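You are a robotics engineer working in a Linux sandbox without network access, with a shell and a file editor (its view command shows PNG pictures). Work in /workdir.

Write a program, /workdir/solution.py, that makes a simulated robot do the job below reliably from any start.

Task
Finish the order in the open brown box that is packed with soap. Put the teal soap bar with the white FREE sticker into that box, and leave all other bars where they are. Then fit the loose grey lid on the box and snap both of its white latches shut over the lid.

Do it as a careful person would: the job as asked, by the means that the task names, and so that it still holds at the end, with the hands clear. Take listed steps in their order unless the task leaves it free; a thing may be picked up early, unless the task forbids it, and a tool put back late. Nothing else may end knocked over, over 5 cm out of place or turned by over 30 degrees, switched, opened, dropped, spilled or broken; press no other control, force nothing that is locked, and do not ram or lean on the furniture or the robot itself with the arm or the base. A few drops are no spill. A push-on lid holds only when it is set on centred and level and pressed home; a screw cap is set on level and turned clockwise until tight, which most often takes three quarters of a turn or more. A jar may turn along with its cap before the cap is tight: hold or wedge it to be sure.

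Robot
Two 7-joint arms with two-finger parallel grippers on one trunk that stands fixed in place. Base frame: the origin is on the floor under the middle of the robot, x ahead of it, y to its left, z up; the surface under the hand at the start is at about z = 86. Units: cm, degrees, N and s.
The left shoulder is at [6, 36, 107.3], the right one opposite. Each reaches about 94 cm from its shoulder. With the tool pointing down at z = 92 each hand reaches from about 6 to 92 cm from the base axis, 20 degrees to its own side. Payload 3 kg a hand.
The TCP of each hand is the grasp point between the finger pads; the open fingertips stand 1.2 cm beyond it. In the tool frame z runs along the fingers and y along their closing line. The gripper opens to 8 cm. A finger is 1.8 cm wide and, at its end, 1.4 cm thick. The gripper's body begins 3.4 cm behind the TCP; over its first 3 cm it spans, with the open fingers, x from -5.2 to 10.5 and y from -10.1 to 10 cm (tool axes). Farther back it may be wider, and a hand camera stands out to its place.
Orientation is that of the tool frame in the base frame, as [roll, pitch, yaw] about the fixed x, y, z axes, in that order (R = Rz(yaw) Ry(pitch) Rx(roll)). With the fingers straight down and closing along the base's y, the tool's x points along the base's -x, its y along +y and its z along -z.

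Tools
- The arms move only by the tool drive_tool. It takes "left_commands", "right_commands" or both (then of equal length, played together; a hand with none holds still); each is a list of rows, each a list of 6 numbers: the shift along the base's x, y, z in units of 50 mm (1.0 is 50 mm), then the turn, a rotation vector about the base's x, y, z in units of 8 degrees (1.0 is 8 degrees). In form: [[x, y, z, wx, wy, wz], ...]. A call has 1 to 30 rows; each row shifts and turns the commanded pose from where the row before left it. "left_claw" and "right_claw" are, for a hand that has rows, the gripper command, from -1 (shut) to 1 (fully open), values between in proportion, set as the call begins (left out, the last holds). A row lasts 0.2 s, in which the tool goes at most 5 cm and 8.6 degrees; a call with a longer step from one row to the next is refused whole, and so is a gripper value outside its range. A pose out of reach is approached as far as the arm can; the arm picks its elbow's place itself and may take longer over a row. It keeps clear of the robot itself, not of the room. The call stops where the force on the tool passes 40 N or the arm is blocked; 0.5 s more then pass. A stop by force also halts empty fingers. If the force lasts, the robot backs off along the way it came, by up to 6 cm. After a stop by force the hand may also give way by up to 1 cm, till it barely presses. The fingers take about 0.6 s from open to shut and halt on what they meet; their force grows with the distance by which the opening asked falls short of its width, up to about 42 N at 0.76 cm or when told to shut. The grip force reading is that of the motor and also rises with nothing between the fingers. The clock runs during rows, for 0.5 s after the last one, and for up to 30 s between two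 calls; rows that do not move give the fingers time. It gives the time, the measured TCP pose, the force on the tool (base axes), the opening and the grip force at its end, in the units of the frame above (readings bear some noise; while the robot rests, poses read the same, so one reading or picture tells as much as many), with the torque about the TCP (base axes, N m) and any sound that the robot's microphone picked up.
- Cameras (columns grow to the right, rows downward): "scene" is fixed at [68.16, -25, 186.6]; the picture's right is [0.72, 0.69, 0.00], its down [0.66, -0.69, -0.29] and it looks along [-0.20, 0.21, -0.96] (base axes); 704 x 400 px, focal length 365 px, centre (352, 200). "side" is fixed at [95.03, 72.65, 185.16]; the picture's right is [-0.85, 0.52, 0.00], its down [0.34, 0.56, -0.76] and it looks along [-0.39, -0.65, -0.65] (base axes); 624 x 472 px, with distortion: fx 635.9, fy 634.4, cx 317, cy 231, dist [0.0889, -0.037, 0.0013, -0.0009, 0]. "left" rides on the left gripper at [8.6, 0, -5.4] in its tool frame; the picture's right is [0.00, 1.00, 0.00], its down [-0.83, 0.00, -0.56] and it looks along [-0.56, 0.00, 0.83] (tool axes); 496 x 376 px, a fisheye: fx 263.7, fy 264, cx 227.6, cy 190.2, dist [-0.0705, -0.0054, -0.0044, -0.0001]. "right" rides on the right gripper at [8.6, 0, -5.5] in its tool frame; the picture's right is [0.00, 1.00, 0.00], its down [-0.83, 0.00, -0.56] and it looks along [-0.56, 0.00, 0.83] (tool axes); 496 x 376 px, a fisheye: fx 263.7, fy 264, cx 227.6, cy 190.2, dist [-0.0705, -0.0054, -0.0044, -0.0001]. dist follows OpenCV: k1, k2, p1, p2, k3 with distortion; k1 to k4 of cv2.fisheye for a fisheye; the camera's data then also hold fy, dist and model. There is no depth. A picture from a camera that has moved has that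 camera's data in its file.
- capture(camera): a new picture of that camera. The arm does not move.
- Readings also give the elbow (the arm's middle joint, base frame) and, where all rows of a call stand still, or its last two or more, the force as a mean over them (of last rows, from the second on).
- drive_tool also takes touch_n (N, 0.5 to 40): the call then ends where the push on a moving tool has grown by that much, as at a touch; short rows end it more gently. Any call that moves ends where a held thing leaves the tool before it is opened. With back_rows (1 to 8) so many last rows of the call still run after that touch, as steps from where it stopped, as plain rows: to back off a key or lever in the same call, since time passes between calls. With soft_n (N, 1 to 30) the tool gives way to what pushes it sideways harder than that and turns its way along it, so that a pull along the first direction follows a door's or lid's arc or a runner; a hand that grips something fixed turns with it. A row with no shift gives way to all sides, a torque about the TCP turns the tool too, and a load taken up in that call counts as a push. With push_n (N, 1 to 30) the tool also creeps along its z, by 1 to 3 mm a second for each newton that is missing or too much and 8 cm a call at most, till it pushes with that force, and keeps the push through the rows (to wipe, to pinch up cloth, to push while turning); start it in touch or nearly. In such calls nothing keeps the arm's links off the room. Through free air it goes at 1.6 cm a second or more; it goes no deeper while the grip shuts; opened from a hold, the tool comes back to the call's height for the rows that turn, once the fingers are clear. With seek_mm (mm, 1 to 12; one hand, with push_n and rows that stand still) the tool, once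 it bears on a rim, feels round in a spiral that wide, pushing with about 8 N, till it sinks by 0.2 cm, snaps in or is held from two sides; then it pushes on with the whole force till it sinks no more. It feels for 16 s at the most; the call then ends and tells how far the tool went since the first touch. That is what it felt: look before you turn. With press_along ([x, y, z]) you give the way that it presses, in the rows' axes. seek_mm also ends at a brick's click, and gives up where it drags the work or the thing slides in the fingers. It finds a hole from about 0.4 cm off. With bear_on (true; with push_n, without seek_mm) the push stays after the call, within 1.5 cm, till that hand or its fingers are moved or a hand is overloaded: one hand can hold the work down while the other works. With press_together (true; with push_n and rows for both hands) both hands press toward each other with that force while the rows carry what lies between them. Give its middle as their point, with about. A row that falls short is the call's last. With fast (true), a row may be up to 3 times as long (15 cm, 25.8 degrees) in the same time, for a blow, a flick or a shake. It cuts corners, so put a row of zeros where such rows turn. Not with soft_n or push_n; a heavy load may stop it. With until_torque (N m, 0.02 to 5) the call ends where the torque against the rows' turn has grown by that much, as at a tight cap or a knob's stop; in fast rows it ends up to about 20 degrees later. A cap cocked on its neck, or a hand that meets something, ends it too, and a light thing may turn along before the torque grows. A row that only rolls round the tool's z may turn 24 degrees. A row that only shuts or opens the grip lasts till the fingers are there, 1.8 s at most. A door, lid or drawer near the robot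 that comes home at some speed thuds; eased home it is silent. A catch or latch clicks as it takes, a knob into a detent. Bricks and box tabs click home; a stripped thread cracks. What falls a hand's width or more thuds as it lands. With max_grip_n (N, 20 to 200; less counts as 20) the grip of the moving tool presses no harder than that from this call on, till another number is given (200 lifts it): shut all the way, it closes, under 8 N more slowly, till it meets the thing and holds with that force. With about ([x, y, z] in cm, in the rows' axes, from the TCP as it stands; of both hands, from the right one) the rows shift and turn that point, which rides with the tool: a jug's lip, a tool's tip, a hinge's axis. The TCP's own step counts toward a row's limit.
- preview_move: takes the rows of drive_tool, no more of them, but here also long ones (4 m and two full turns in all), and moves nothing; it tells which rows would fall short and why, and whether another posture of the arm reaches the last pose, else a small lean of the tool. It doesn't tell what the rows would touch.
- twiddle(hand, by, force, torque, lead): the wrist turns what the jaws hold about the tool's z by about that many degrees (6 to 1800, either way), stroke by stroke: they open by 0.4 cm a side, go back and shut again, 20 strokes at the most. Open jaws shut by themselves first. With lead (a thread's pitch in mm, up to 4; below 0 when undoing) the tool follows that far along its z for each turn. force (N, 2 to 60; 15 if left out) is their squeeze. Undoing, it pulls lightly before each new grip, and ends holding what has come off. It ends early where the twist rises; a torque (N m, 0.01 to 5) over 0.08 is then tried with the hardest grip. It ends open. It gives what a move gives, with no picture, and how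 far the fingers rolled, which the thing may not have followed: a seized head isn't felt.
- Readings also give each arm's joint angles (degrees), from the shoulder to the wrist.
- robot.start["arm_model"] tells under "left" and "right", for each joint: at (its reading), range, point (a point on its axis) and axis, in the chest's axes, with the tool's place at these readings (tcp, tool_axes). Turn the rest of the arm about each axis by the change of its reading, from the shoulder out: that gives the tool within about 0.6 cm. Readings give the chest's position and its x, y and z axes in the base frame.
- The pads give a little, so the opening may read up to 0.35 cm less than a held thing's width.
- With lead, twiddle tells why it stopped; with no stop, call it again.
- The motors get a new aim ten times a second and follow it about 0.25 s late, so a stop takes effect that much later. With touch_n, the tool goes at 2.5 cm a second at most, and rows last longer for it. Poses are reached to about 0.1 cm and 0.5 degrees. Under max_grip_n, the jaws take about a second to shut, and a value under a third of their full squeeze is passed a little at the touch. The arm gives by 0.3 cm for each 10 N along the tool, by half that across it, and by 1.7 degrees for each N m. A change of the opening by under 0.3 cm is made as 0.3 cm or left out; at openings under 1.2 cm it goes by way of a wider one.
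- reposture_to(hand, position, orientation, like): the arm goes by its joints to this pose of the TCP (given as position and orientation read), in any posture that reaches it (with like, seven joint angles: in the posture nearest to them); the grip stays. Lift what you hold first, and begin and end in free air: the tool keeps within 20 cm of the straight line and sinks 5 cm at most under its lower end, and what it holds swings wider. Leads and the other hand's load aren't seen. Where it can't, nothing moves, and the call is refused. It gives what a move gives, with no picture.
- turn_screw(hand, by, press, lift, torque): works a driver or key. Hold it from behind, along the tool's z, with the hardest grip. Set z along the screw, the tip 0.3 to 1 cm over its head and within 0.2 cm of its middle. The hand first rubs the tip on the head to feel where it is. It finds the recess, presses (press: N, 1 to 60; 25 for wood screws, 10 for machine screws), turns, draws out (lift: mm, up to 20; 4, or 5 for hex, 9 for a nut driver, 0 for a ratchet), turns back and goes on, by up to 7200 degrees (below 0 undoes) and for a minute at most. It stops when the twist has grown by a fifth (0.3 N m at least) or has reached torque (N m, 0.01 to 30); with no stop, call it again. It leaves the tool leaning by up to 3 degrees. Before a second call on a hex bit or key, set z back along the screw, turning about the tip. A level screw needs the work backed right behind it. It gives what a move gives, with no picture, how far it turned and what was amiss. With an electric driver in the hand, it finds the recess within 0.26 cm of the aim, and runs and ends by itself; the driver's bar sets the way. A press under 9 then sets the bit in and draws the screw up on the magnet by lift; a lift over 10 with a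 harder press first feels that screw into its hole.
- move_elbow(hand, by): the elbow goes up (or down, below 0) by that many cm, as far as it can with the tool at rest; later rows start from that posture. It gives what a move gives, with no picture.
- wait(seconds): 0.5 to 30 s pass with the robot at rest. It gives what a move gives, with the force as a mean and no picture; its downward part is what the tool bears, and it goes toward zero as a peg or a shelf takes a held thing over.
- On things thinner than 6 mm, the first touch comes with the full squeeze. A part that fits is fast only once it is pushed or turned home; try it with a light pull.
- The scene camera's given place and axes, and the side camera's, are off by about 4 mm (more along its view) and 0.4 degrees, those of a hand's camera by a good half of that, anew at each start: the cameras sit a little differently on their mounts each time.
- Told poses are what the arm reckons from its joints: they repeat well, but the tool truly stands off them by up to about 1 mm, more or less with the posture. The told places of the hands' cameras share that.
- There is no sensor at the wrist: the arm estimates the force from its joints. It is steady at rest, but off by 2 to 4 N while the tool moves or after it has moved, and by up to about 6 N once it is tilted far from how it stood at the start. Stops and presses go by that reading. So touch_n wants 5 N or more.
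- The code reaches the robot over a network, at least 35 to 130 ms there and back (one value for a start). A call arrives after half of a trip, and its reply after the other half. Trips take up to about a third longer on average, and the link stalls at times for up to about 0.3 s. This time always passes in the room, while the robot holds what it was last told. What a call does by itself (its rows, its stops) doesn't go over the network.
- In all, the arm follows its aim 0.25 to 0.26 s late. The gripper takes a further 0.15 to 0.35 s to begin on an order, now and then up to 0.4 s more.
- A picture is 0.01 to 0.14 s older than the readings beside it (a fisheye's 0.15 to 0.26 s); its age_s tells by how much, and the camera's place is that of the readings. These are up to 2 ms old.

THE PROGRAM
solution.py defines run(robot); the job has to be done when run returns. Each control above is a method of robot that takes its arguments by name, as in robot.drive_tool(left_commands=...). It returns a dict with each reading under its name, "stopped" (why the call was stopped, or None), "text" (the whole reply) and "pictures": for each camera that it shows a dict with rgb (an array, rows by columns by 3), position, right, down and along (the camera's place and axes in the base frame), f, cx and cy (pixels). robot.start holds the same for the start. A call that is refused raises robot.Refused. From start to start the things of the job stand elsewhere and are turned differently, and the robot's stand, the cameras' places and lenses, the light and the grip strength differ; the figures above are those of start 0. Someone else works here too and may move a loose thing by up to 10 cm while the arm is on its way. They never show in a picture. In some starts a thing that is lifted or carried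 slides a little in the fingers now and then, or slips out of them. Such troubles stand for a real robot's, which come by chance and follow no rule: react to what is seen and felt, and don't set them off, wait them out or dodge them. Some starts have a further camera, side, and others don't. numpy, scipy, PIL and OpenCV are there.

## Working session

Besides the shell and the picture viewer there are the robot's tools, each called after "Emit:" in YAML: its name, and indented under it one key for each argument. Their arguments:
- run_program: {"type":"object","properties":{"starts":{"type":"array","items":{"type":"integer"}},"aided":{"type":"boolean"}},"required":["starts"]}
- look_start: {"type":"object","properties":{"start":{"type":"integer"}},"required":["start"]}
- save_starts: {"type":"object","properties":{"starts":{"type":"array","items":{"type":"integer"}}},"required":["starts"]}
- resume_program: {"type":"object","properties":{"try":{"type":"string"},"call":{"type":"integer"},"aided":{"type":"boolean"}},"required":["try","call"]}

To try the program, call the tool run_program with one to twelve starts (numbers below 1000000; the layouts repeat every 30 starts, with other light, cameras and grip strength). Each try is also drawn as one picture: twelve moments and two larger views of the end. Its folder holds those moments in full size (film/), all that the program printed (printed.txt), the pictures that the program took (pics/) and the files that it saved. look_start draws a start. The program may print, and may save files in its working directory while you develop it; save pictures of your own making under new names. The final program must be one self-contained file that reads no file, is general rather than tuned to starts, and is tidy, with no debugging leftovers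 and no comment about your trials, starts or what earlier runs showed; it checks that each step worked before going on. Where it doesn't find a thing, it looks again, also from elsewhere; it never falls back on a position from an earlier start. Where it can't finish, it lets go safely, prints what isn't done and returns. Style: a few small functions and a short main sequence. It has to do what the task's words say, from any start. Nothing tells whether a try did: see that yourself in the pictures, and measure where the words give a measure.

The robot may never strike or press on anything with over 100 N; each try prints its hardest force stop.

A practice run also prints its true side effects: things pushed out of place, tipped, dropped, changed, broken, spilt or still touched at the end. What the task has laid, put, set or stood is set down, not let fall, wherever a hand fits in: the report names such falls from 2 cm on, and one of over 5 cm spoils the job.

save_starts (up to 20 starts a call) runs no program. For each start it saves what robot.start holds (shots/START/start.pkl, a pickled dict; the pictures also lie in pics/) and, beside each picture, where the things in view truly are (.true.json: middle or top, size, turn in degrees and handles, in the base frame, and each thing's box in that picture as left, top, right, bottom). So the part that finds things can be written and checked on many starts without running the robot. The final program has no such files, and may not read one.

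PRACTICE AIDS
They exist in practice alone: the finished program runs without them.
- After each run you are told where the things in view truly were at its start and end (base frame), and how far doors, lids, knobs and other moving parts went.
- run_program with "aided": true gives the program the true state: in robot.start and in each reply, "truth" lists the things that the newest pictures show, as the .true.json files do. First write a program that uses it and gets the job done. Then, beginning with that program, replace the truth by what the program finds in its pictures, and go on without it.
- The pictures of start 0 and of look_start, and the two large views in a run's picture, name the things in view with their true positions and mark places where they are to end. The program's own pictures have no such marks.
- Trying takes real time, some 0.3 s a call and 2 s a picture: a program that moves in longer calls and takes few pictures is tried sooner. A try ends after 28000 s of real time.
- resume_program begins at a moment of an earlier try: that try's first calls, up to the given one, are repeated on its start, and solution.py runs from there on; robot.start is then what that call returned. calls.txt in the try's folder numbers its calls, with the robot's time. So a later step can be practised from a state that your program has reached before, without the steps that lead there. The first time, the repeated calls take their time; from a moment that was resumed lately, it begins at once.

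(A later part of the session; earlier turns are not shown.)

```bash
cd /workdir; cat dev/main.py
```

```text
"""Pack the soap bar with the FREE sticker, fit the lid on the box and shut its latches.

Lengths are in cm, angles in degrees, poses are 4 x 4 matrices in the base frame. A thing's frame lies
in the middle of its top with y along its long side. A hand's frame lies in its TCP with z back along
the fingers and y along their closing line.
"""
from collections import namedtuple
from contextlib import suppress

import cv2
import numpy as np
from numpy.linalg import inv, norm
from scipy.ndimage import gaussian_filter1d
from scipy.optimize import least_squares
from scipy.spatial.transform import Rotation

TABLE = 86.0
CARRY_HEIGHT = TABLE + 19
SIDE = {"left": 1, "right": -1}
OTHER = {"left": "right", "right": "left"}

# How far x, y, z, yaw, pitch and roll of a pose may be off before it is fitted to a picture.
LEVEL = np.array([3, 3, 0.01, 10, 0.01, 0.01])
FREE = np.array([3, 3, 1, 10, 3, 3])

# A rounded rectangle in a thing's top. Its wall goes `drop` down and `flare` out in x and y; the
# middle `gap` of either end is left out.
Outline = namedtuple("Outline", "width length radius drop flare gap", defaults=(0, (0, 0), 0))
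# A thing counts as seen when at least the share `enough` of its outlines lies on edges of the picture.
Kind = namedtuple("Kind", "name colour height slack enough outlines")
BOX = Kind("box", "brown", 14.0, FREE, 0.65, [Outline(20.7, 28.25, 2.3, 1.3, gap=14.5)])
LID = Kind("lid", "grey", 1.4, FREE, 0.62, [Outline(21.9, 29.45, 2.6, 1.4, gap=12.0), Outline(17.95, 25.5, 1.3)])
BAR = Kind("bar", "teal", 2.1, LEVEL, 0.5, [Outline(5.5, 8.4, 0.3, 1.2, (0.3, 1.5))])
FACE_DOWN_BAR = BAR._replace(enough=0.7)


class Trouble(Exception):
    """A step did not go as it should."""


# ---------------------------------------------------------------- geometry

def frame(x=0.0, y=0.0, z=0.0, yaw=0.0, pitch=0.0, roll=0.0):
    pose = np.eye(4)
    pose[:3, :3] = Rotation.from_euler("ZYX", [yaw, pitch, roll], degrees=True).as_matrix()
    pose[:3, 3] = x, y, z
    return pose


def parts(pose):
    return np.append(pose[:3, 3], Rotation.from_matrix(pose[:3, :3]).as_euler("ZYX", degrees=True))


def apply(pose, points):
    return np.asarray(points, float) @ pose[:3, :3].T + pose[:3, 3]


def turn_between(start, end):
    return Rotation.from_matrix(end[:3, :3] @ start[:3, :3].T).as_rotvec(degrees=True)


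def close(one, other, distance, angle):
    return norm((one - other)[:3, 3]) < distance and norm(turn_between(one, other)) < angle


def at_height(pose, z):
    return frame(z=z - pose[2, 3]) @ pose


# ---------------------------------------------------------------- pictures

def balanced(rgb):
    """The colours scaled so that the white table reads about (1, 1, 1)."""
    darkest = rgb.min(2)
    low, high = np.percentile(darkest, [80, 98])
    return (rgb / rgb[(darkest >= low) & (darkest <= high)].mean(0)).astype(np.float32)


def project(picture, points):
    """The pixels of base-frame points; those that the camera cannot see fall far outside."""
    x, y, z = ((points - picture["position"]) @ picture[axis] for axis in ("right", "down", "along"))
    radius = np.hypot(x, y) + 1e-9
    angle = np.arctan2(radius, z)
    size = angle if picture.get("model") == "fisheye" else np.tan(np.minimum(angle, 1.2))
    terms = picture.get("dist", [])[:4 if picture.get("model") == "fisheye" else 2]
    size = size * np.polyval([*terms[::-1], 1], size ** 2) / radius
    pixels = np.stack([picture["cx"] + picture["f"] * size * x,
                       picture["cy"] + picture.get("fy", picture["f"]) * size * y], -1)
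    return np.where((angle < 1.08)[..., None], pixels, -1000.0)


def sample(image, pixels):
    return cv2.remap(image, pixels.astype(np.float32), None, cv2.INTER_LINEAR)


def top_view(picture, plane, half, step):
    """The plane seen square on: columns along its x, rows along its y, its origin in the middle."""
    xs, ys = (np.arange(-round(h / step), round(h / step) + 1) * step for h in half)
    grid = np.stack([*np.meshgrid(xs, ys), np.zeros((len(ys), len(xs)))], -1)
    return sample(picture["rgb"], project(picture, apply(plane, grid)))


def colour_mask(view, colour):
    red, green, blue = channels = cv2.split(cv2.GaussianBlur(view, (0, 0), 0.8))
    top, bottom = np.max(channels, 0), np.min(channels, 0)
    return {"teal": (green > 1.25 * red + 0.05) & (blue > 1.15 * red + 0.04),
            "brown": (red > 1.2 * green + 0.01) & (red > 1.15 * blue) & (top < 0.55),
            "grey": (top - bottom < 0.04 + 0.15 * top) & (top > 0.15) & (top < 0.7)}[colour].astype(np.float32)


def shade(rgb, colour):
    """An image in which a thing of that colour is darker than what is round it."""
    if colour == "teal":
        return (rgb[..., 0] - rgb[..., 1]) / (rgb[..., 0] + rgb[..., 1] + 0.2)
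    return np.log(rgb.mean(2) + 0.3)


def trace(outlines, step=0.4):
    """Points along the outlines, their outward normals and the ways down their walls."""
    rows = []
    for outline in outlines:
        corners = np.array([(1, 1, 0), (-1, 1, 0), (-1, -1, 0), (1, -1, 0)]) * [
            outline.width / 2 - outline.radius, outline.length / 2 - outline.radius, 0]
        for quarter, (corner, following) in enumerate(zip(corners, np.roll(corners, -1, 0))):
            bend = np.linspace(0, 1, int(1.6 * outline.radius / step), endpoint=False)
            side = np.linspace(corner, following, int(norm(following - corner) / step), endpoint=False)
            for centre, turn in [(corner, part) for part in bend] + [(point, 1) for point in side]:
                angle = (quarter + turn) * np.pi / 2
                normal = np.array([np.cos(angle), np.sin(angle), 0])
                point = centre + outline.radius * normal
                if abs(point[0]) >= outline.gap / 2:
                    rows.append([point, normal, [*(normal[:2] * outline.flare), -outline.drop]])
    return np.swapaxes(rows, 0, 1)


def rough_poses(picture, kind, plane, half):
    """The places in the plane where the thing's outlines suit the edges and colours best."""
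    step = 0.4
    view = top_view(picture, plane @ frame(z=-kind.outlines[0].drop / 2), half, step)
    slope = np.array(np.gradient(cv2.GaussianBlur(shade(view, kind.colour), (0, 0), 1.0))[::-1])
    slope /= norm(slope, axis=0) + 0.03
    inside = cv2.morphologyEx(colour_mask(view, kind.colour), cv2.MORPH_CLOSE, np.ones((5, 5)))
    points, normals, walls = trace(kind.outlines)
    middle, yaws, scores = int(norm(points + walls, axis=1).max() / step) + 3, range(-90, 90, 3), []
    for yaw in yaws:
        spots, outward = apply(frame(yaw=yaw), points + walls), apply(frame(yaw=yaw), normals)
        score = 0
        for image, inset, weight in ((slope[0], 0, outward[:, 0]), (slope[1], 0, outward[:, 1]), (inside, 0.6, 1)):
            kernel = np.zeros((2 * middle + 1,) * 2, np.float32)
            cells = np.round((spots - inset * outward) / step).astype(int) + middle
            np.add.at(kernel, (cells[:, 1], cells[:, 0]), weight / len(points) / 2)
            score = score + cv2.filter2D(image, -1, kernel, borderType=cv2.BORDER_CONSTANT)
        scores.append(score)
    best, turn, poses = np.max(scores, 0), np.argmax(scores, 0), []
    count, apart = (8, 4.5) if kind.name == "bar" else (4, 1.5)
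    while len(poses) < count and best.max() > 0.4:
        column, row = cv2.minMaxLoc(best)[3]
        x, y = (np.array([column, row]) - np.array(best.shape[::-1]) // 2) * step
        poses.append(plane @ frame(x, y, yaw=yaws[turn[row, column]]))
        cv2.circle(best, (column, row), int(apart / step), 0, -1)
    return poses


def silhouette(kind, pose, eye):
    """The points of a thing that form its edges as seen from the eye, with their outward normals."""
    points, normals, walls = trace(kind.outlines)
    facing = np.cross(walls, np.cross([0, 0, 1], normals))
    wall_seen = np.sum(facing * (apply(inv(pose), eye) - points), 1) > 0
    return points + wall_seen[:, None] * walls, normals


def fit(picture, kind, pose):
    """Pull a thing's outlines onto the picture's edges: (the share of them that lie on one, the pose)."""
    image = cv2.GaussianBlur(shade(picture["rgb"], kind.colour), (0, 0), 0.7)
    change = np.zeros(6)
    for reach in (1.4, 0.8, 0.5, 0.4):
        now = pose @ frame(*change)
        points, normals = silhouette(kind, now, picture["position"])
        pixels, outer, ahead = (project(picture, apply(now, points + 0.01 * way))
                                for way in (0, normals, np.cross([0, 0, 1], normals)))
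        outward = (ahead - pixels)[:, ::-1] * [-1, 1] / (norm(ahead - pixels, axis=1)[:, None] + 1e-9)
        pixels_per_cm = np.maximum(np.sum((outer - pixels) * outward, 1) / 0.01, 4)
        steps = np.linspace(-reach, reach, 81) * pixels_per_cm[:, None]
        inside, outside = (sample(image, pixels[:, None] + (steps + side)[..., None] * outward[:, None])
                           for side in (-0.5, 0.5))
        rise = gaussian_filter1d(outside - inside, 1.5, axis=0)
        peak = rise.argmax(1)
        good = (rise.max(1) > 0.015) & (peak > 0) & (peak < 80) & np.all(inside * outside != 0, 1)
        edges = pixels + steps[np.arange(len(steps)), peak, None] * outward

        def misses(trial):
            seen = project(picture, apply(pose @ frame(*trial), points))
            return (np.sum((seen - edges) * outward, 1) / pixels_per_cm)[good]

        for _ in range(4):
            weights = 1 / np.hypot(1, misses(change) / (reach / 3))
            change = least_squares(lambda trial: np.append(weights * misses(trial), 0.3 * trial / kind.slack),
                                   change, method="lm").x
    return np.sum(np.abs(misses(change)) < 0.2) / len(points), pose @ frame(*change)


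def measure(picture, kind, pose):
    """The thing's pose with its height and tilt: the best fit from several places round the given one."""
    starts = [pose @ frame(x, y) for x in (0, 1.5, -1.5) for y in (0, 1.5, -1.5)]
    share, pose = max((fit(picture, kind, start) for start in starts), key=lambda item: item[0])
    if share < kind.enough:
        raise Trouble(f"the {kind.name} does not show where it should be")
    return pose


def sticker_pattern(step):
    """The white label with FREE on it, as a top view shows it."""
    fine = 0.02
    label = np.ones((round(1.6 / fine), round(3.4 / fine)), np.float32)
    stem, top, waist, foot = [(0, 1), (0, -1)], [(0, 1), (1, 1)], [(0, 0), (1, 0)], [(0, -1), (1, -1)]
    bowl = [(0, 1), (1, 0.85), (1, 0.15), (0.3, 0), (1, -0.2), (1, -1)]
    for left, strokes in ((0.71, [stem, top, waist]), (1.25, [stem, bowl]),
                          (1.9, [stem, top, waist, foot]), (2.44, [stem, top, waist, foot])):
        lines = [((np.array(stroke) * [0.3, 0.48] + [left, 0.8]) / fine).astype(np.int32) for stroke in strokes]
        cv2.polylines(label, lines, False, 0.0, round(0.17 / fine))
    label = cv2.resize(label, None, fx=fine / step, fy=fine / step, interpolation=cv2.INTER_AREA)
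    return cv2.GaussianBlur(label, (0, 0), 0.08 / step)


def sticker_margin(picture, bar):
    """Above 0 if the bar's top bears the FREE sticker. Blur flatters other print, so a far view needs more."""
    step = 0.06
    views = (top_view(picture, bar @ frame(yaw=yaw), (5.7, 3.0), step)[..., 1] for yaw in (86, 90, 94, 266, 270, 274))
    match = max(cv2.matchTemplate(view, sticker_pattern(step), cv2.TM_CCOEFF_NORMED).max() for view in views)
    return match - min(0.63 + 0.003 * norm(picture["position"] - bar[:3, 3]), 0.8)


def merit(picture, kind, pose, expected):
    """Above 0 for the thing wanted: a bar is known by its sticker or, face down, by where it fell."""
    if kind is BAR:
        return sticker_margin(picture, pose)
    return 1 - norm((pose - expected)[:3, 3]) / 12 if kind is FACE_DOWN_BAR else 1


def locate(pictures, kind, plane, half):
    """The pose of the thing in the plane, as the pictures show it best, or None."""
    found = []
    for picture in pictures:
        for rough in [plane] + rough_poses(picture, kind, plane, half):
            share, pose = fit(picture, kind, rough)
            x, y, z, yaw, pitch, roll = parts(inv(plane) @ pose)
            if share > kind.enough and abs(z) < 2 and np.hypot(pitch, roll) < 5:
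                margin = merit(picture, kind, pose, plane)
                if margin > 0:
                    found.append((margin + share / 2, plane @ frame(x, y, yaw=yaw)))
    return max(found, key=lambda item: item[0], default=(0, None))[1]


def latch_over_lid(picture, lid, side):
    """Whether the white latch at that end shows on top of the grey lid."""
    flap, *rims = (np.median(top_view(picture, lid @ frame(x, side * y, 0.2), (0.8, 0.4), 0.1))
                   for x, y in ((0, 12.8), (-7.5, 13.6), (7.5, 13.6)))
    return flap > 1.3 * np.mean(rims)


# ---------------------------------------------------------------- arms

def shoulder(hand):
    return np.array([6, 36 * SIDE[hand], 107.3])


def within_reach(hand, goal):
    """The goal, leant about the TCP as little as it takes to leave the arm neither straight nor folded."""
    axis = np.cross(goal[:3, 2], shoulder(hand) - goal[:3, 3])
    for angle in sorted(range(-20, 21), key=abs):
        pose = goal.copy()
        pose[:3, :3] = Rotation.from_rotvec(angle * axis / norm(axis), degrees=True).as_matrix() @ goal[:3, :3]
        x, y, z = apply(inv(pose), shoulder(hand))
        if 23 < np.hypot(np.hypot(x, y) - 8.8, z - 20.7) < 70.5:
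            return pose
    return goal


def best_hand(grip, preferred):
    """The hand that has to lean least for the grip."""
    def lean(hand):
        return norm(turn_between(grip, within_reach(hand, grip)))
    return OTHER[preferred] if 0 < lean(OTHER[preferred]) + 1 < lean(preferred) else preferred


class Arms:
    def __init__(self, robot):
        self.robot, self.state = robot, robot.start
        self.sounds = ""
        self.taken_from = {}
        self.slipped_from = self.slipped_at = None

    def pose(self, hand):
        return frame(*self.state[f"{hand}_position"], *self.state[f"{hand}_orientation"][::-1]) @ frame(pitch=180)

    def opening(self, hand):
        return self.state[f"{hand}_opening"]

    def look(self, camera):
        picture = self.robot.capture(camera=camera)["pictures"][camera]
        return dict(picture, rgb=balanced(picture["rgb"]))

    def drive(self, hand, rows, **options):
        try:
            self.state = self.robot.drive_tool(**{f"{hand}_commands": rows}, **options)
        except self.robot.Refused as refusal:
            raise Trouble(f"a move was refused ({refusal})")
        self.sounds += "".join(line for line in self.state["text"].splitlines() if line.startswith("heard"))
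        if "left the tool" in (self.state["stopped"] or ""):
            self.taken_from.pop(hand, None)
            self.slipped_from, self.slipped_at = hand, self.pose(hand)
            raise Trouble(f"what the {hand} hand held slipped out")

    def grip(self, hand, opening):
        self.drive(hand, [[0] * 6], **{f"{hand}_claw": opening / 4 - 1})

    def go(self, hand, goal, step, **options):
        """Go straight toward the goal, `step` cm a row; tells whether the hand got there."""
        goal = within_reach(hand, goal)
        start, end = parts(self.pose(hand)), parts(goal)
        for pose in (start, end):
            pose[3] = (pose[3] + 45 * SIDE[hand] + 180) % 360 - 180 - 45 * SIDE[hand]
        count = int(max(norm((end - start)[:3]) / step, np.abs(end - start)[3:].sum() / 7)) + 1
        path = [frame(*pose) for pose in np.linspace(start, end, count + 1)]
        rows = [[*((b - a)[:3, 3] / 5).tolist(), *(turn_between(a, b) / 8).tolist()] for a, b in zip(path, path[1:])]
        for first in range(0, count, 30):
            self.drive(hand, rows[first:first + 30], **options)
            if self.state["stopped"]:
                return False
        return close(self.pose(hand), goal, 0.6, 2.5)

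    def move(self, hand, goal, step=4.0):
        """Go through free air; on the way down close to the table, stop at any touch."""
        guard = {"touch_n": 12} if goal[2, 3] < min(TABLE + 10, self.pose(hand)[2, 3] - 1) else {}
        for _ in range(2):
            if self.go(hand, goal, step, **guard):
                return
            if self.state["stopped"]:
                break
        raise Trouble(f"the {hand} hand did not get there ({self.state['stopped'] or 'out of reach'})")

    def feel(self, hand, goal, force, step=0.4):
        """Go slowly toward the goal; tells whether the hand met something on the way."""
        self.go(hand, goal, step, touch_n=force)
        return bool(self.state["stopped"])


# ---------------------------------------------------------------- steps

def survey(arms, kind, *other_planes):
    """Look from one place after another, until the thing is found on the table or in one of the planes."""
    table = [] if kind is FACE_DOWN_BAR else [(frame(60, 5, TABLE + kind.height), (45, 55))]
    planes = table + [(plane, (26, 26)) for plane in other_planes]
    for x, y in ((48, 5), (38, 12), (58, 15), (45, -3)):
        for hand in sorted(SIDE, key=lambda hand: -SIDE[hand] * (y - arms.pose("left")[1, 3] + 19)):
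            arms.move(hand, frame(x, y + 19 * SIDE[hand], TABLE + 37, pitch=15))
        pictures = [arms.look(camera) for camera in ("left", "right", "scene")]
        for plane, half in planes:
            pose = locate(pictures, kind, plane, half)
            if pose is not None:
                return pose
    raise Trouble(f"the {kind.name} is nowhere to be seen")


def close_in(arms, hand, kind, thing, views):
    """Take the hand through its views of the thing, starting over whenever that is not where it was."""
    for _ in range(4):
        for view in views:
            arms.move(hand, thing @ view)
            seen = locate([arms.look(hand)], kind, thing, (18, 18) if kind.name == "bar" else (26, 26))
            if seen is None or not close(seen, thing, 1.5, 6):
                thing = thing if seen is None else seen
                break
            thing = seen
        else:
            return thing
    raise Trouble(f"the {kind.name} is not where it was seen")


def watch_pose(hand):
    """From above the box's end on that hand's side, its camera looks into the box."""
    return frame(-3, 17 * SIDE[hand], 21, yaw=-90 * SIDE[hand], pitch=-15)


def watch(arms, kind, thing):
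    """The mean of where the two hands see the box, or the lid on it."""
    return frame(*np.mean([parts(close_in(arms, hand, kind, thing, [watch_pose(hand)])) for hand in SIDE], 0))


def take(arms, hand, grip, width):
    """Come down on the grip and shut the fingers on something of that width."""
    arms.move(hand, grip @ frame(z=3.5))
    arms.feel(hand, grip, 8)
    if not close(arms.pose(hand), within_reach(hand, grip), 0.7, 5):
        raise Trouble("a finger landed on something")
    arms.grip(hand, 0)
    arms.taken_from[hand] = arms.pose(hand)
    if arms.state["stopped"] or abs(arms.opening(hand) - width) > 0.5:
        raise Trouble("the fingers did not get a proper hold")


def release(arms, hand):
    """Open the fingers a little and draw them up."""
    arms.grip(hand, min(arms.opening(hand) + 1.6, 8))
    del arms.taken_from[hand]
    arms.move(hand, frame(z=8) @ arms.pose(hand))


def set_down(arms, hand, place):
    for pose in (arms.pose(hand), place):
        arms.go(hand, at_height(pose, CARRY_HEIGHT), 2.5)
    arms.feel(hand, frame(z=-0.5) @ place, 6)
    release(arms, hand)


def find_bar(arms, box):
    """The bar with the sticker or, after a slip, the one that lies face down where it fell outside the box."""
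    try:
        return BAR, survey(arms, BAR)
    except Trouble:
        if not arms.slipped_from:
            raise
    x, y, _ = apply(inv(box), arms.slipped_at[:3, 3])
    fell = at_height(box @ frame(x, np.sign(y) * max(abs(y), 23)), TABLE + BAR.height)
    return FACE_DOWN_BAR, survey(arms, FACE_DOWN_BAR, fell)


def make_room(arms, hand, bar, box):
    """If the hand would not fit in beside the box, draw the bar away from it with the fingertips."""
    body = apply(inv(box) @ bar, [(x, y, 0) for x in (-10, 0, 10) for y in (-10.5, 5.2)])
    if not np.all(np.abs(body[:, :2]) < (11, 16.5), 1).any():
        return bar
    x, y, z = apply(inv(box), bar[:3, 3])
    tips = box @ frame(x, y + 1.5 * SIDE[hand], z, yaw=-90 * SIDE[hand], pitch=-25)
    away = box @ frame(y=10 * SIDE[hand]) @ inv(box)
    arms.grip(hand, 0)
    arms.move(hand, tips @ frame(z=20))
    arms.feel(hand, tips, 8)
    arms.go(hand, away @ arms.pose(hand), 0.8, push_n=8)
    arms.move(hand, frame(z=20) @ arms.pose(hand))
    arms.slipped_at = away @ bar
    return away @ bar


def pick_bar(arms, kind, bar, box):
    """Take the bar across its width and hold it up before the box's nearer end; tells which hand has it."""
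    hand = best_hand(at_height(bar, TABLE + 2), "left" if bar[1, 3] > 0 else "right")
    side, idle = SIDE[hand], OTHER[hand]
    arms.move(idle, box @ watch_pose(idle) if side * bar[1, 3] > 0 else frame(55, -55 * side, TABLE + 45))
    if (bar @ frame(yaw=90 + 60 * side))[0, 0] < 0:
        bar = bar @ frame(yaw=180)
    bar = make_room(arms, hand, bar, box)
    arms.grip(hand, 8)
    arms.move(hand, at_height(bar @ frame(yaw=90), TABLE + 25))
    bar = close_in(arms, hand, kind, bar, [frame(z=14, yaw=90), frame(z=4, yaw=90)])
    take(arms, hand, bar @ frame(z=-0.65, yaw=90), 6.1)
    arms.move(hand, frame(z=8) @ arms.pose(hand), 2.5)
    end = np.sign(apply(inv(box), bar[:3, 3])[1])
    arms.move(hand, at_height(box @ frame(-2.5, 28 * end, yaw=-90 * side), CARRY_HEIGHT), 2.5)
    return hand


def in_box(hand, z):
    """A hand's pose in the box's frame over the place for the bar."""
    return frame(-2.5, 5 * SIDE[hand], z, yaw=-90 * SIDE[hand])


def lay_in_box(arms, hand, box):
    """Set the held bar down on the bars in the box."""
    arms.move(hand, at_height(box @ in_box(hand, 0), CARRY_HEIGHT), 2.5)
    if not arms.feel(hand, box @ in_box(hand, -6), 6, 0.3) or arms.pose(hand)[2, 3] > box[2, 3] - 1:
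        raise Trouble("the bar did not come to rest in the box")
    release(arms, hand)
    arms.move(hand, box @ in_box(hand, 12))


def relay_in_box(arms, box):
    """Take up the bar that has slipped into the box and set it down squarely."""
    hand, arms.slipped_from = arms.slipped_from, None
    arms.grip(hand, 8)
    arms.move(hand, box @ in_box(hand, 6))
    take(arms, hand, box @ in_box(hand, -3.4), 6.1)
    lay_in_box(arms, hand, box)


def sticker_in_box(arms, box):
    return any(sticker_margin(picture, bar) > 0 for picture in map(arms.look, SIDE)
               for bar in rough_poses(picture, BAR, box @ frame(z=-3.2), (10, 14)))


def pack_bar(arms):
    box = watch(arms, BOX, survey(arms, BOX))
    if not sticker_in_box(arms, box):
        kind, bar = find_bar(arms, box)
        lay_in_box(arms, pick_bar(arms, kind, bar, box), box)
        if kind is BAR and not sticker_in_box(arms, box):
            raise Trouble("the bar does not show in the box")
    elif arms.slipped_from:
        relay_in_box(arms, box)
    return box


def rim_grip(hand, x):
    """A hand's pose in the lid's frame when it pinches the middle of a long rim."""
    return frame(x, 0, 0.5, yaw=-90 * SIDE[hand])


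def pick_lid(arms, box):
    """Take the lid by its near rim and hold it up beside the box; tells which hand has it."""
    beside = at_height(box @ frame(-25), TABLE + LID.height)
    on_top, leaning = box @ frame(z=1.2), box @ frame(-19.5, 0, -5.8, pitch=-40)
    lid = survey(arms, LID, on_top, leaning)
    hand = best_hand(lid @ frame(-10), "right")
    arms.move(OTHER[hand], box @ watch_pose(OTHER[hand]))
    arms.grip(hand, 4.8)
    if lid[2, 2] < 0.9:
        take(arms, hand, lid @ rim_grip(hand, 10), 2.1)
        set_down(arms, hand, beside @ rim_grip(hand, 10))
        arms.grip(hand, 4.8)
        lid = beside
    lid = close_in(arms, hand, LID, lid, [frame(-3, 4 * SIDE[hand], 24, yaw=-90 * SIDE[hand])])
    take(arms, hand, lid @ rim_grip(hand, -10), 2.1)
    for place in (arms.pose(hand), beside @ rim_grip(hand, -10)):
        arms.move(hand, at_height(place, CARRY_HEIGHT), 2)
    return hand


def press_on(arms, hand, grip, seat):
    """Line the held lid up over its seat, as the other hand sees the two, and press until it snaps on."""
    arms.sounds = ""
    for x, y in ((0, 0), (0, 0), (0.25, 0), (-0.25, 0), (0, 0.25), (0, -0.25)):
        aim = seat @ frame(x, y)
        for _ in range(2):
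            arms.move(hand, frame(z=2.5) @ aim @ grip, 2)
            grip = inv(measure(arms.look(OTHER[hand]), LID, arms.pose(hand) @ inv(grip))) @ arms.pose(hand)
        arms.move(hand, frame(z=2.5) @ aim @ grip, 2)
        arms.feel(hand, frame(z=-1) @ aim @ grip, 8)
        if "snap" in arms.sounds:
            return
    raise Trouble("the lid did not snap onto the box")


def fit_lid(arms, box):
    hand = pick_lid(arms, box)
    watcher, grip = OTHER[hand], rim_grip(hand, -10)
    box = close_in(arms, watcher, BOX, box, [watch_pose(watcher)])
    seat = measure(arms.look(watcher), BOX, box) @ frame(z=0.3)
    arms.move(hand, at_height(seat @ grip, CARRY_HEIGHT), 2.5)
    press_on(arms, hand, grip, seat)
    release(arms, hand)
    arms.move(hand, box @ watch_pose(hand))
    if not close(measure(arms.look(watcher), LID, seat), seat, 0.7, 2):
        raise Trouble("the lid does not sit on the box")
    return box @ frame(z=0.3)


def shut_latch(arms, hand, lid):
    """With shut fingers, lift the hanging flap from below, fold it over the lid and press it home."""
    side, lid = SIDE[hand], watch(arms, LID, lid)

    def beside(out, up):
        return lid @ frame(0, side * (14.25 + out), up - 1.2, yaw=-90 * side, pitch=-45)

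    arms.grip(hand, 0)
    arms.sounds = ""
    arms.move(hand, beside(7, 5))
    for out, up in ((6, -3.2), (2.9, -3.2), (2.9, 2), (1.5, 3.3), (-1, 3.3)):
        arms.feel(hand, beside(out, up), 15)
    if "click" not in arms.sounds:
        arms.feel(hand, beside(-1, 2.4), 15, 0.1)
    arms.move(hand, beside(2, 8))
    arms.move(hand, lid @ watch_pose(hand))
    if "click" not in arms.sounds or not latch_over_lid(arms.look(hand), lid, side):
        raise Trouble(f"the {hand} latch did not shut")


def clear_hands(arms):
    """Set back what a hand still holds, and raise both hands."""
    for hand, place in list(arms.taken_from.items()):
        if arms.opening(hand) > 0.5 and not close(arms.pose(hand), place, 1, 5):
            set_down(arms, hand, place)
        else:
            release(arms, hand)
    for hand in SIDE:
        if arms.pose(hand)[2, 3] < TABLE + 25:
            arms.go(hand, at_height(arms.pose(hand), TABLE + 27), 4)


def attempt(step, arms, *details):
    """Do a step, beginning anew with empty hands if it goes wrong."""
    for _ in range(8):
        try:
            return step(arms, *details)
        except Trouble as trouble:
            print(f"{step.__name__}: {trouble}")
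        for _ in range(2):
            with suppress(Trouble):
                clear_hands(arms)
    raise Trouble(f"{step.__name__} failed")


def run(robot):
    arms = Arms(robot)
    to_do = ["put the bar in the box", "fit the lid", "shut the left latch", "shut the right latch"]
    with suppress(Trouble):
        box = attempt(pack_bar, arms)
        to_do.pop(0)
        lid = attempt(fit_lid, arms, box)
        to_do.pop(0)
        for hand in SIDE:
            attempt(shut_latch, arms, hand, lid)
            to_do.pop(0)
    print("Not done: " + ", ".join(to_do) if to_do else "Done.")
```

```bash
cd /workdir; cat dev/lg.sh; cat dev/debug.py; cat dev/mk4.py; ls runs | tail -30
```

```text
#!/bin/bash
# compact log view
sed -E -e 's/ \| (left|right) box-? ?\[[^]]*\] -?[0-9.]+ ?//g; s/stopped in//; s/the force on the tool changed by as much as[^]]*/TOUCH/; s/; the commanded pose is now the measured one//; s/ \{\}//; s/ drive//; s/, -?0\.0, -?0\.0\]/]/; s/storage b/box/; s/stickered/bar/; s/box lid/lid/; s/, /,/g' "$@" | cut -c1-230


# ---- development logging (not part of the final program)
import pickle as _pk, time as _time
_log = open("log.txt", "w"); _truth = {}; _n = [0]
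def _say(*a): print(*a, file=_log, flush=True)
def _fmt(p): return None if p is None else np.round(parts(p), 2).tolist()
class _Robot:
    def __init__(s, r): s.r = r; s.start = r.start; s.Refused = r.Refused
    def capture(s, camera):
        r = s.r.capture(camera=camera); _n[0] += 1
        T = [t for t in r.get("truth") or []]
        _pk.dump(dict(r["pictures"][camera], truth=T, state={k: v for k, v in r.items() if k not in ("pictures", "truth")}), open(f"{_n[0]:02d}_{camera}.pkl", "wb"))
        _say(f"LOOK {_n[0]:02d}_{camera}", " | ".join(f"{t['name'][:9]} {t['centre']} {t.get('yaw', t.get('now'))} {t.get('tilt', '')}" for t in T if t["name"] != "soap bar"))
        return r
    def __getattr__(s, name):
        def call(**k):
            r = getattr(s.r, name)(**k)
            h = "left" if "left_commands" in k or k.get("hand") == "left" else "right"
            extra = [l for l in r["text"].split("\n") if not l.startswith(("left", "right", "clock", "chest"))]
            _say(f" {name[:5]} {h} n={len(k.get(h + '_commands', []))}", {a: b for a, b in k.items() if "commands" not in a}, "t", r["clock"], r[h + "_position"], r[h + "_orientation"], "F", r[h + "_wrist_force"], "op", r[h + "_opening"], "el", r[h + "_elbow"], extra or "")
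            return r
        return call
def _wrap(name, show):
    f = globals()[name]
    def g(*a, **k):
        t = _time.time(); r = f(*a, **k); s = show(a, r)
        if s: _say(f"  {name}", s, f"({_time.time() - t:.1f}s)")
        return r
    globals()[name] = g
_wrap("locate", lambda a, r: f"{a[1].name} {_fmt(r)}")
_shares = []
_wrap("fit", lambda a, r: _shares.append(r[0]))
_wrap("measure", lambda a, r: f"{a[1].name} {max(_shares[-9:]):.2f} {_fmt(r)}")
_wrap("watch", lambda a, r: f"{a[1].name} {_fmt(r)}")
_margins = []
_wrap("sticker_margin", lambda a, r: _margins.append(r))
_wrap("sticker_in_box", lambda a, r: f"{r} {_margins[-1] if r else max(_margins[-8:], default=0):.2f}")
_wrap("latch_over_lid", lambda a, r: str(r))
_run = run
_print = print
def print(*a, **k):
    _print(*a, **k)
    if "file" not in k: _say("PRINT", *a)
def run(robot): _run(_Robot(robot))
import sys,pickle
W={}
for a in sys.argv[1:]:
    k,y=a.split(':'); s=pickle.load(open(f'shots/{k}/start.pkl','rb')); W[round(s["left_position"][0]+s["left_position"][1],2)]=float(y)
open('solution.py','w').write(''.join(open(f'dev/{n}.py').read() for n in ('main','debug','droptest4'))+f'\n_WHERE={W}\n')
017_start112
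017_start115
017_start128
017_start137
017_start140
017_start149
017_start159
017_start174
018_start115
018_start180
018_start192
018_start203
018_start214
018_start225
018_start236
018_start247
018_start258
018_start269
019_start0
019_start10
019_start12
019_start2
019_start4
019_start8
019_start9
020_start0
020_start12
020_start4
020_start8
020_start9
```

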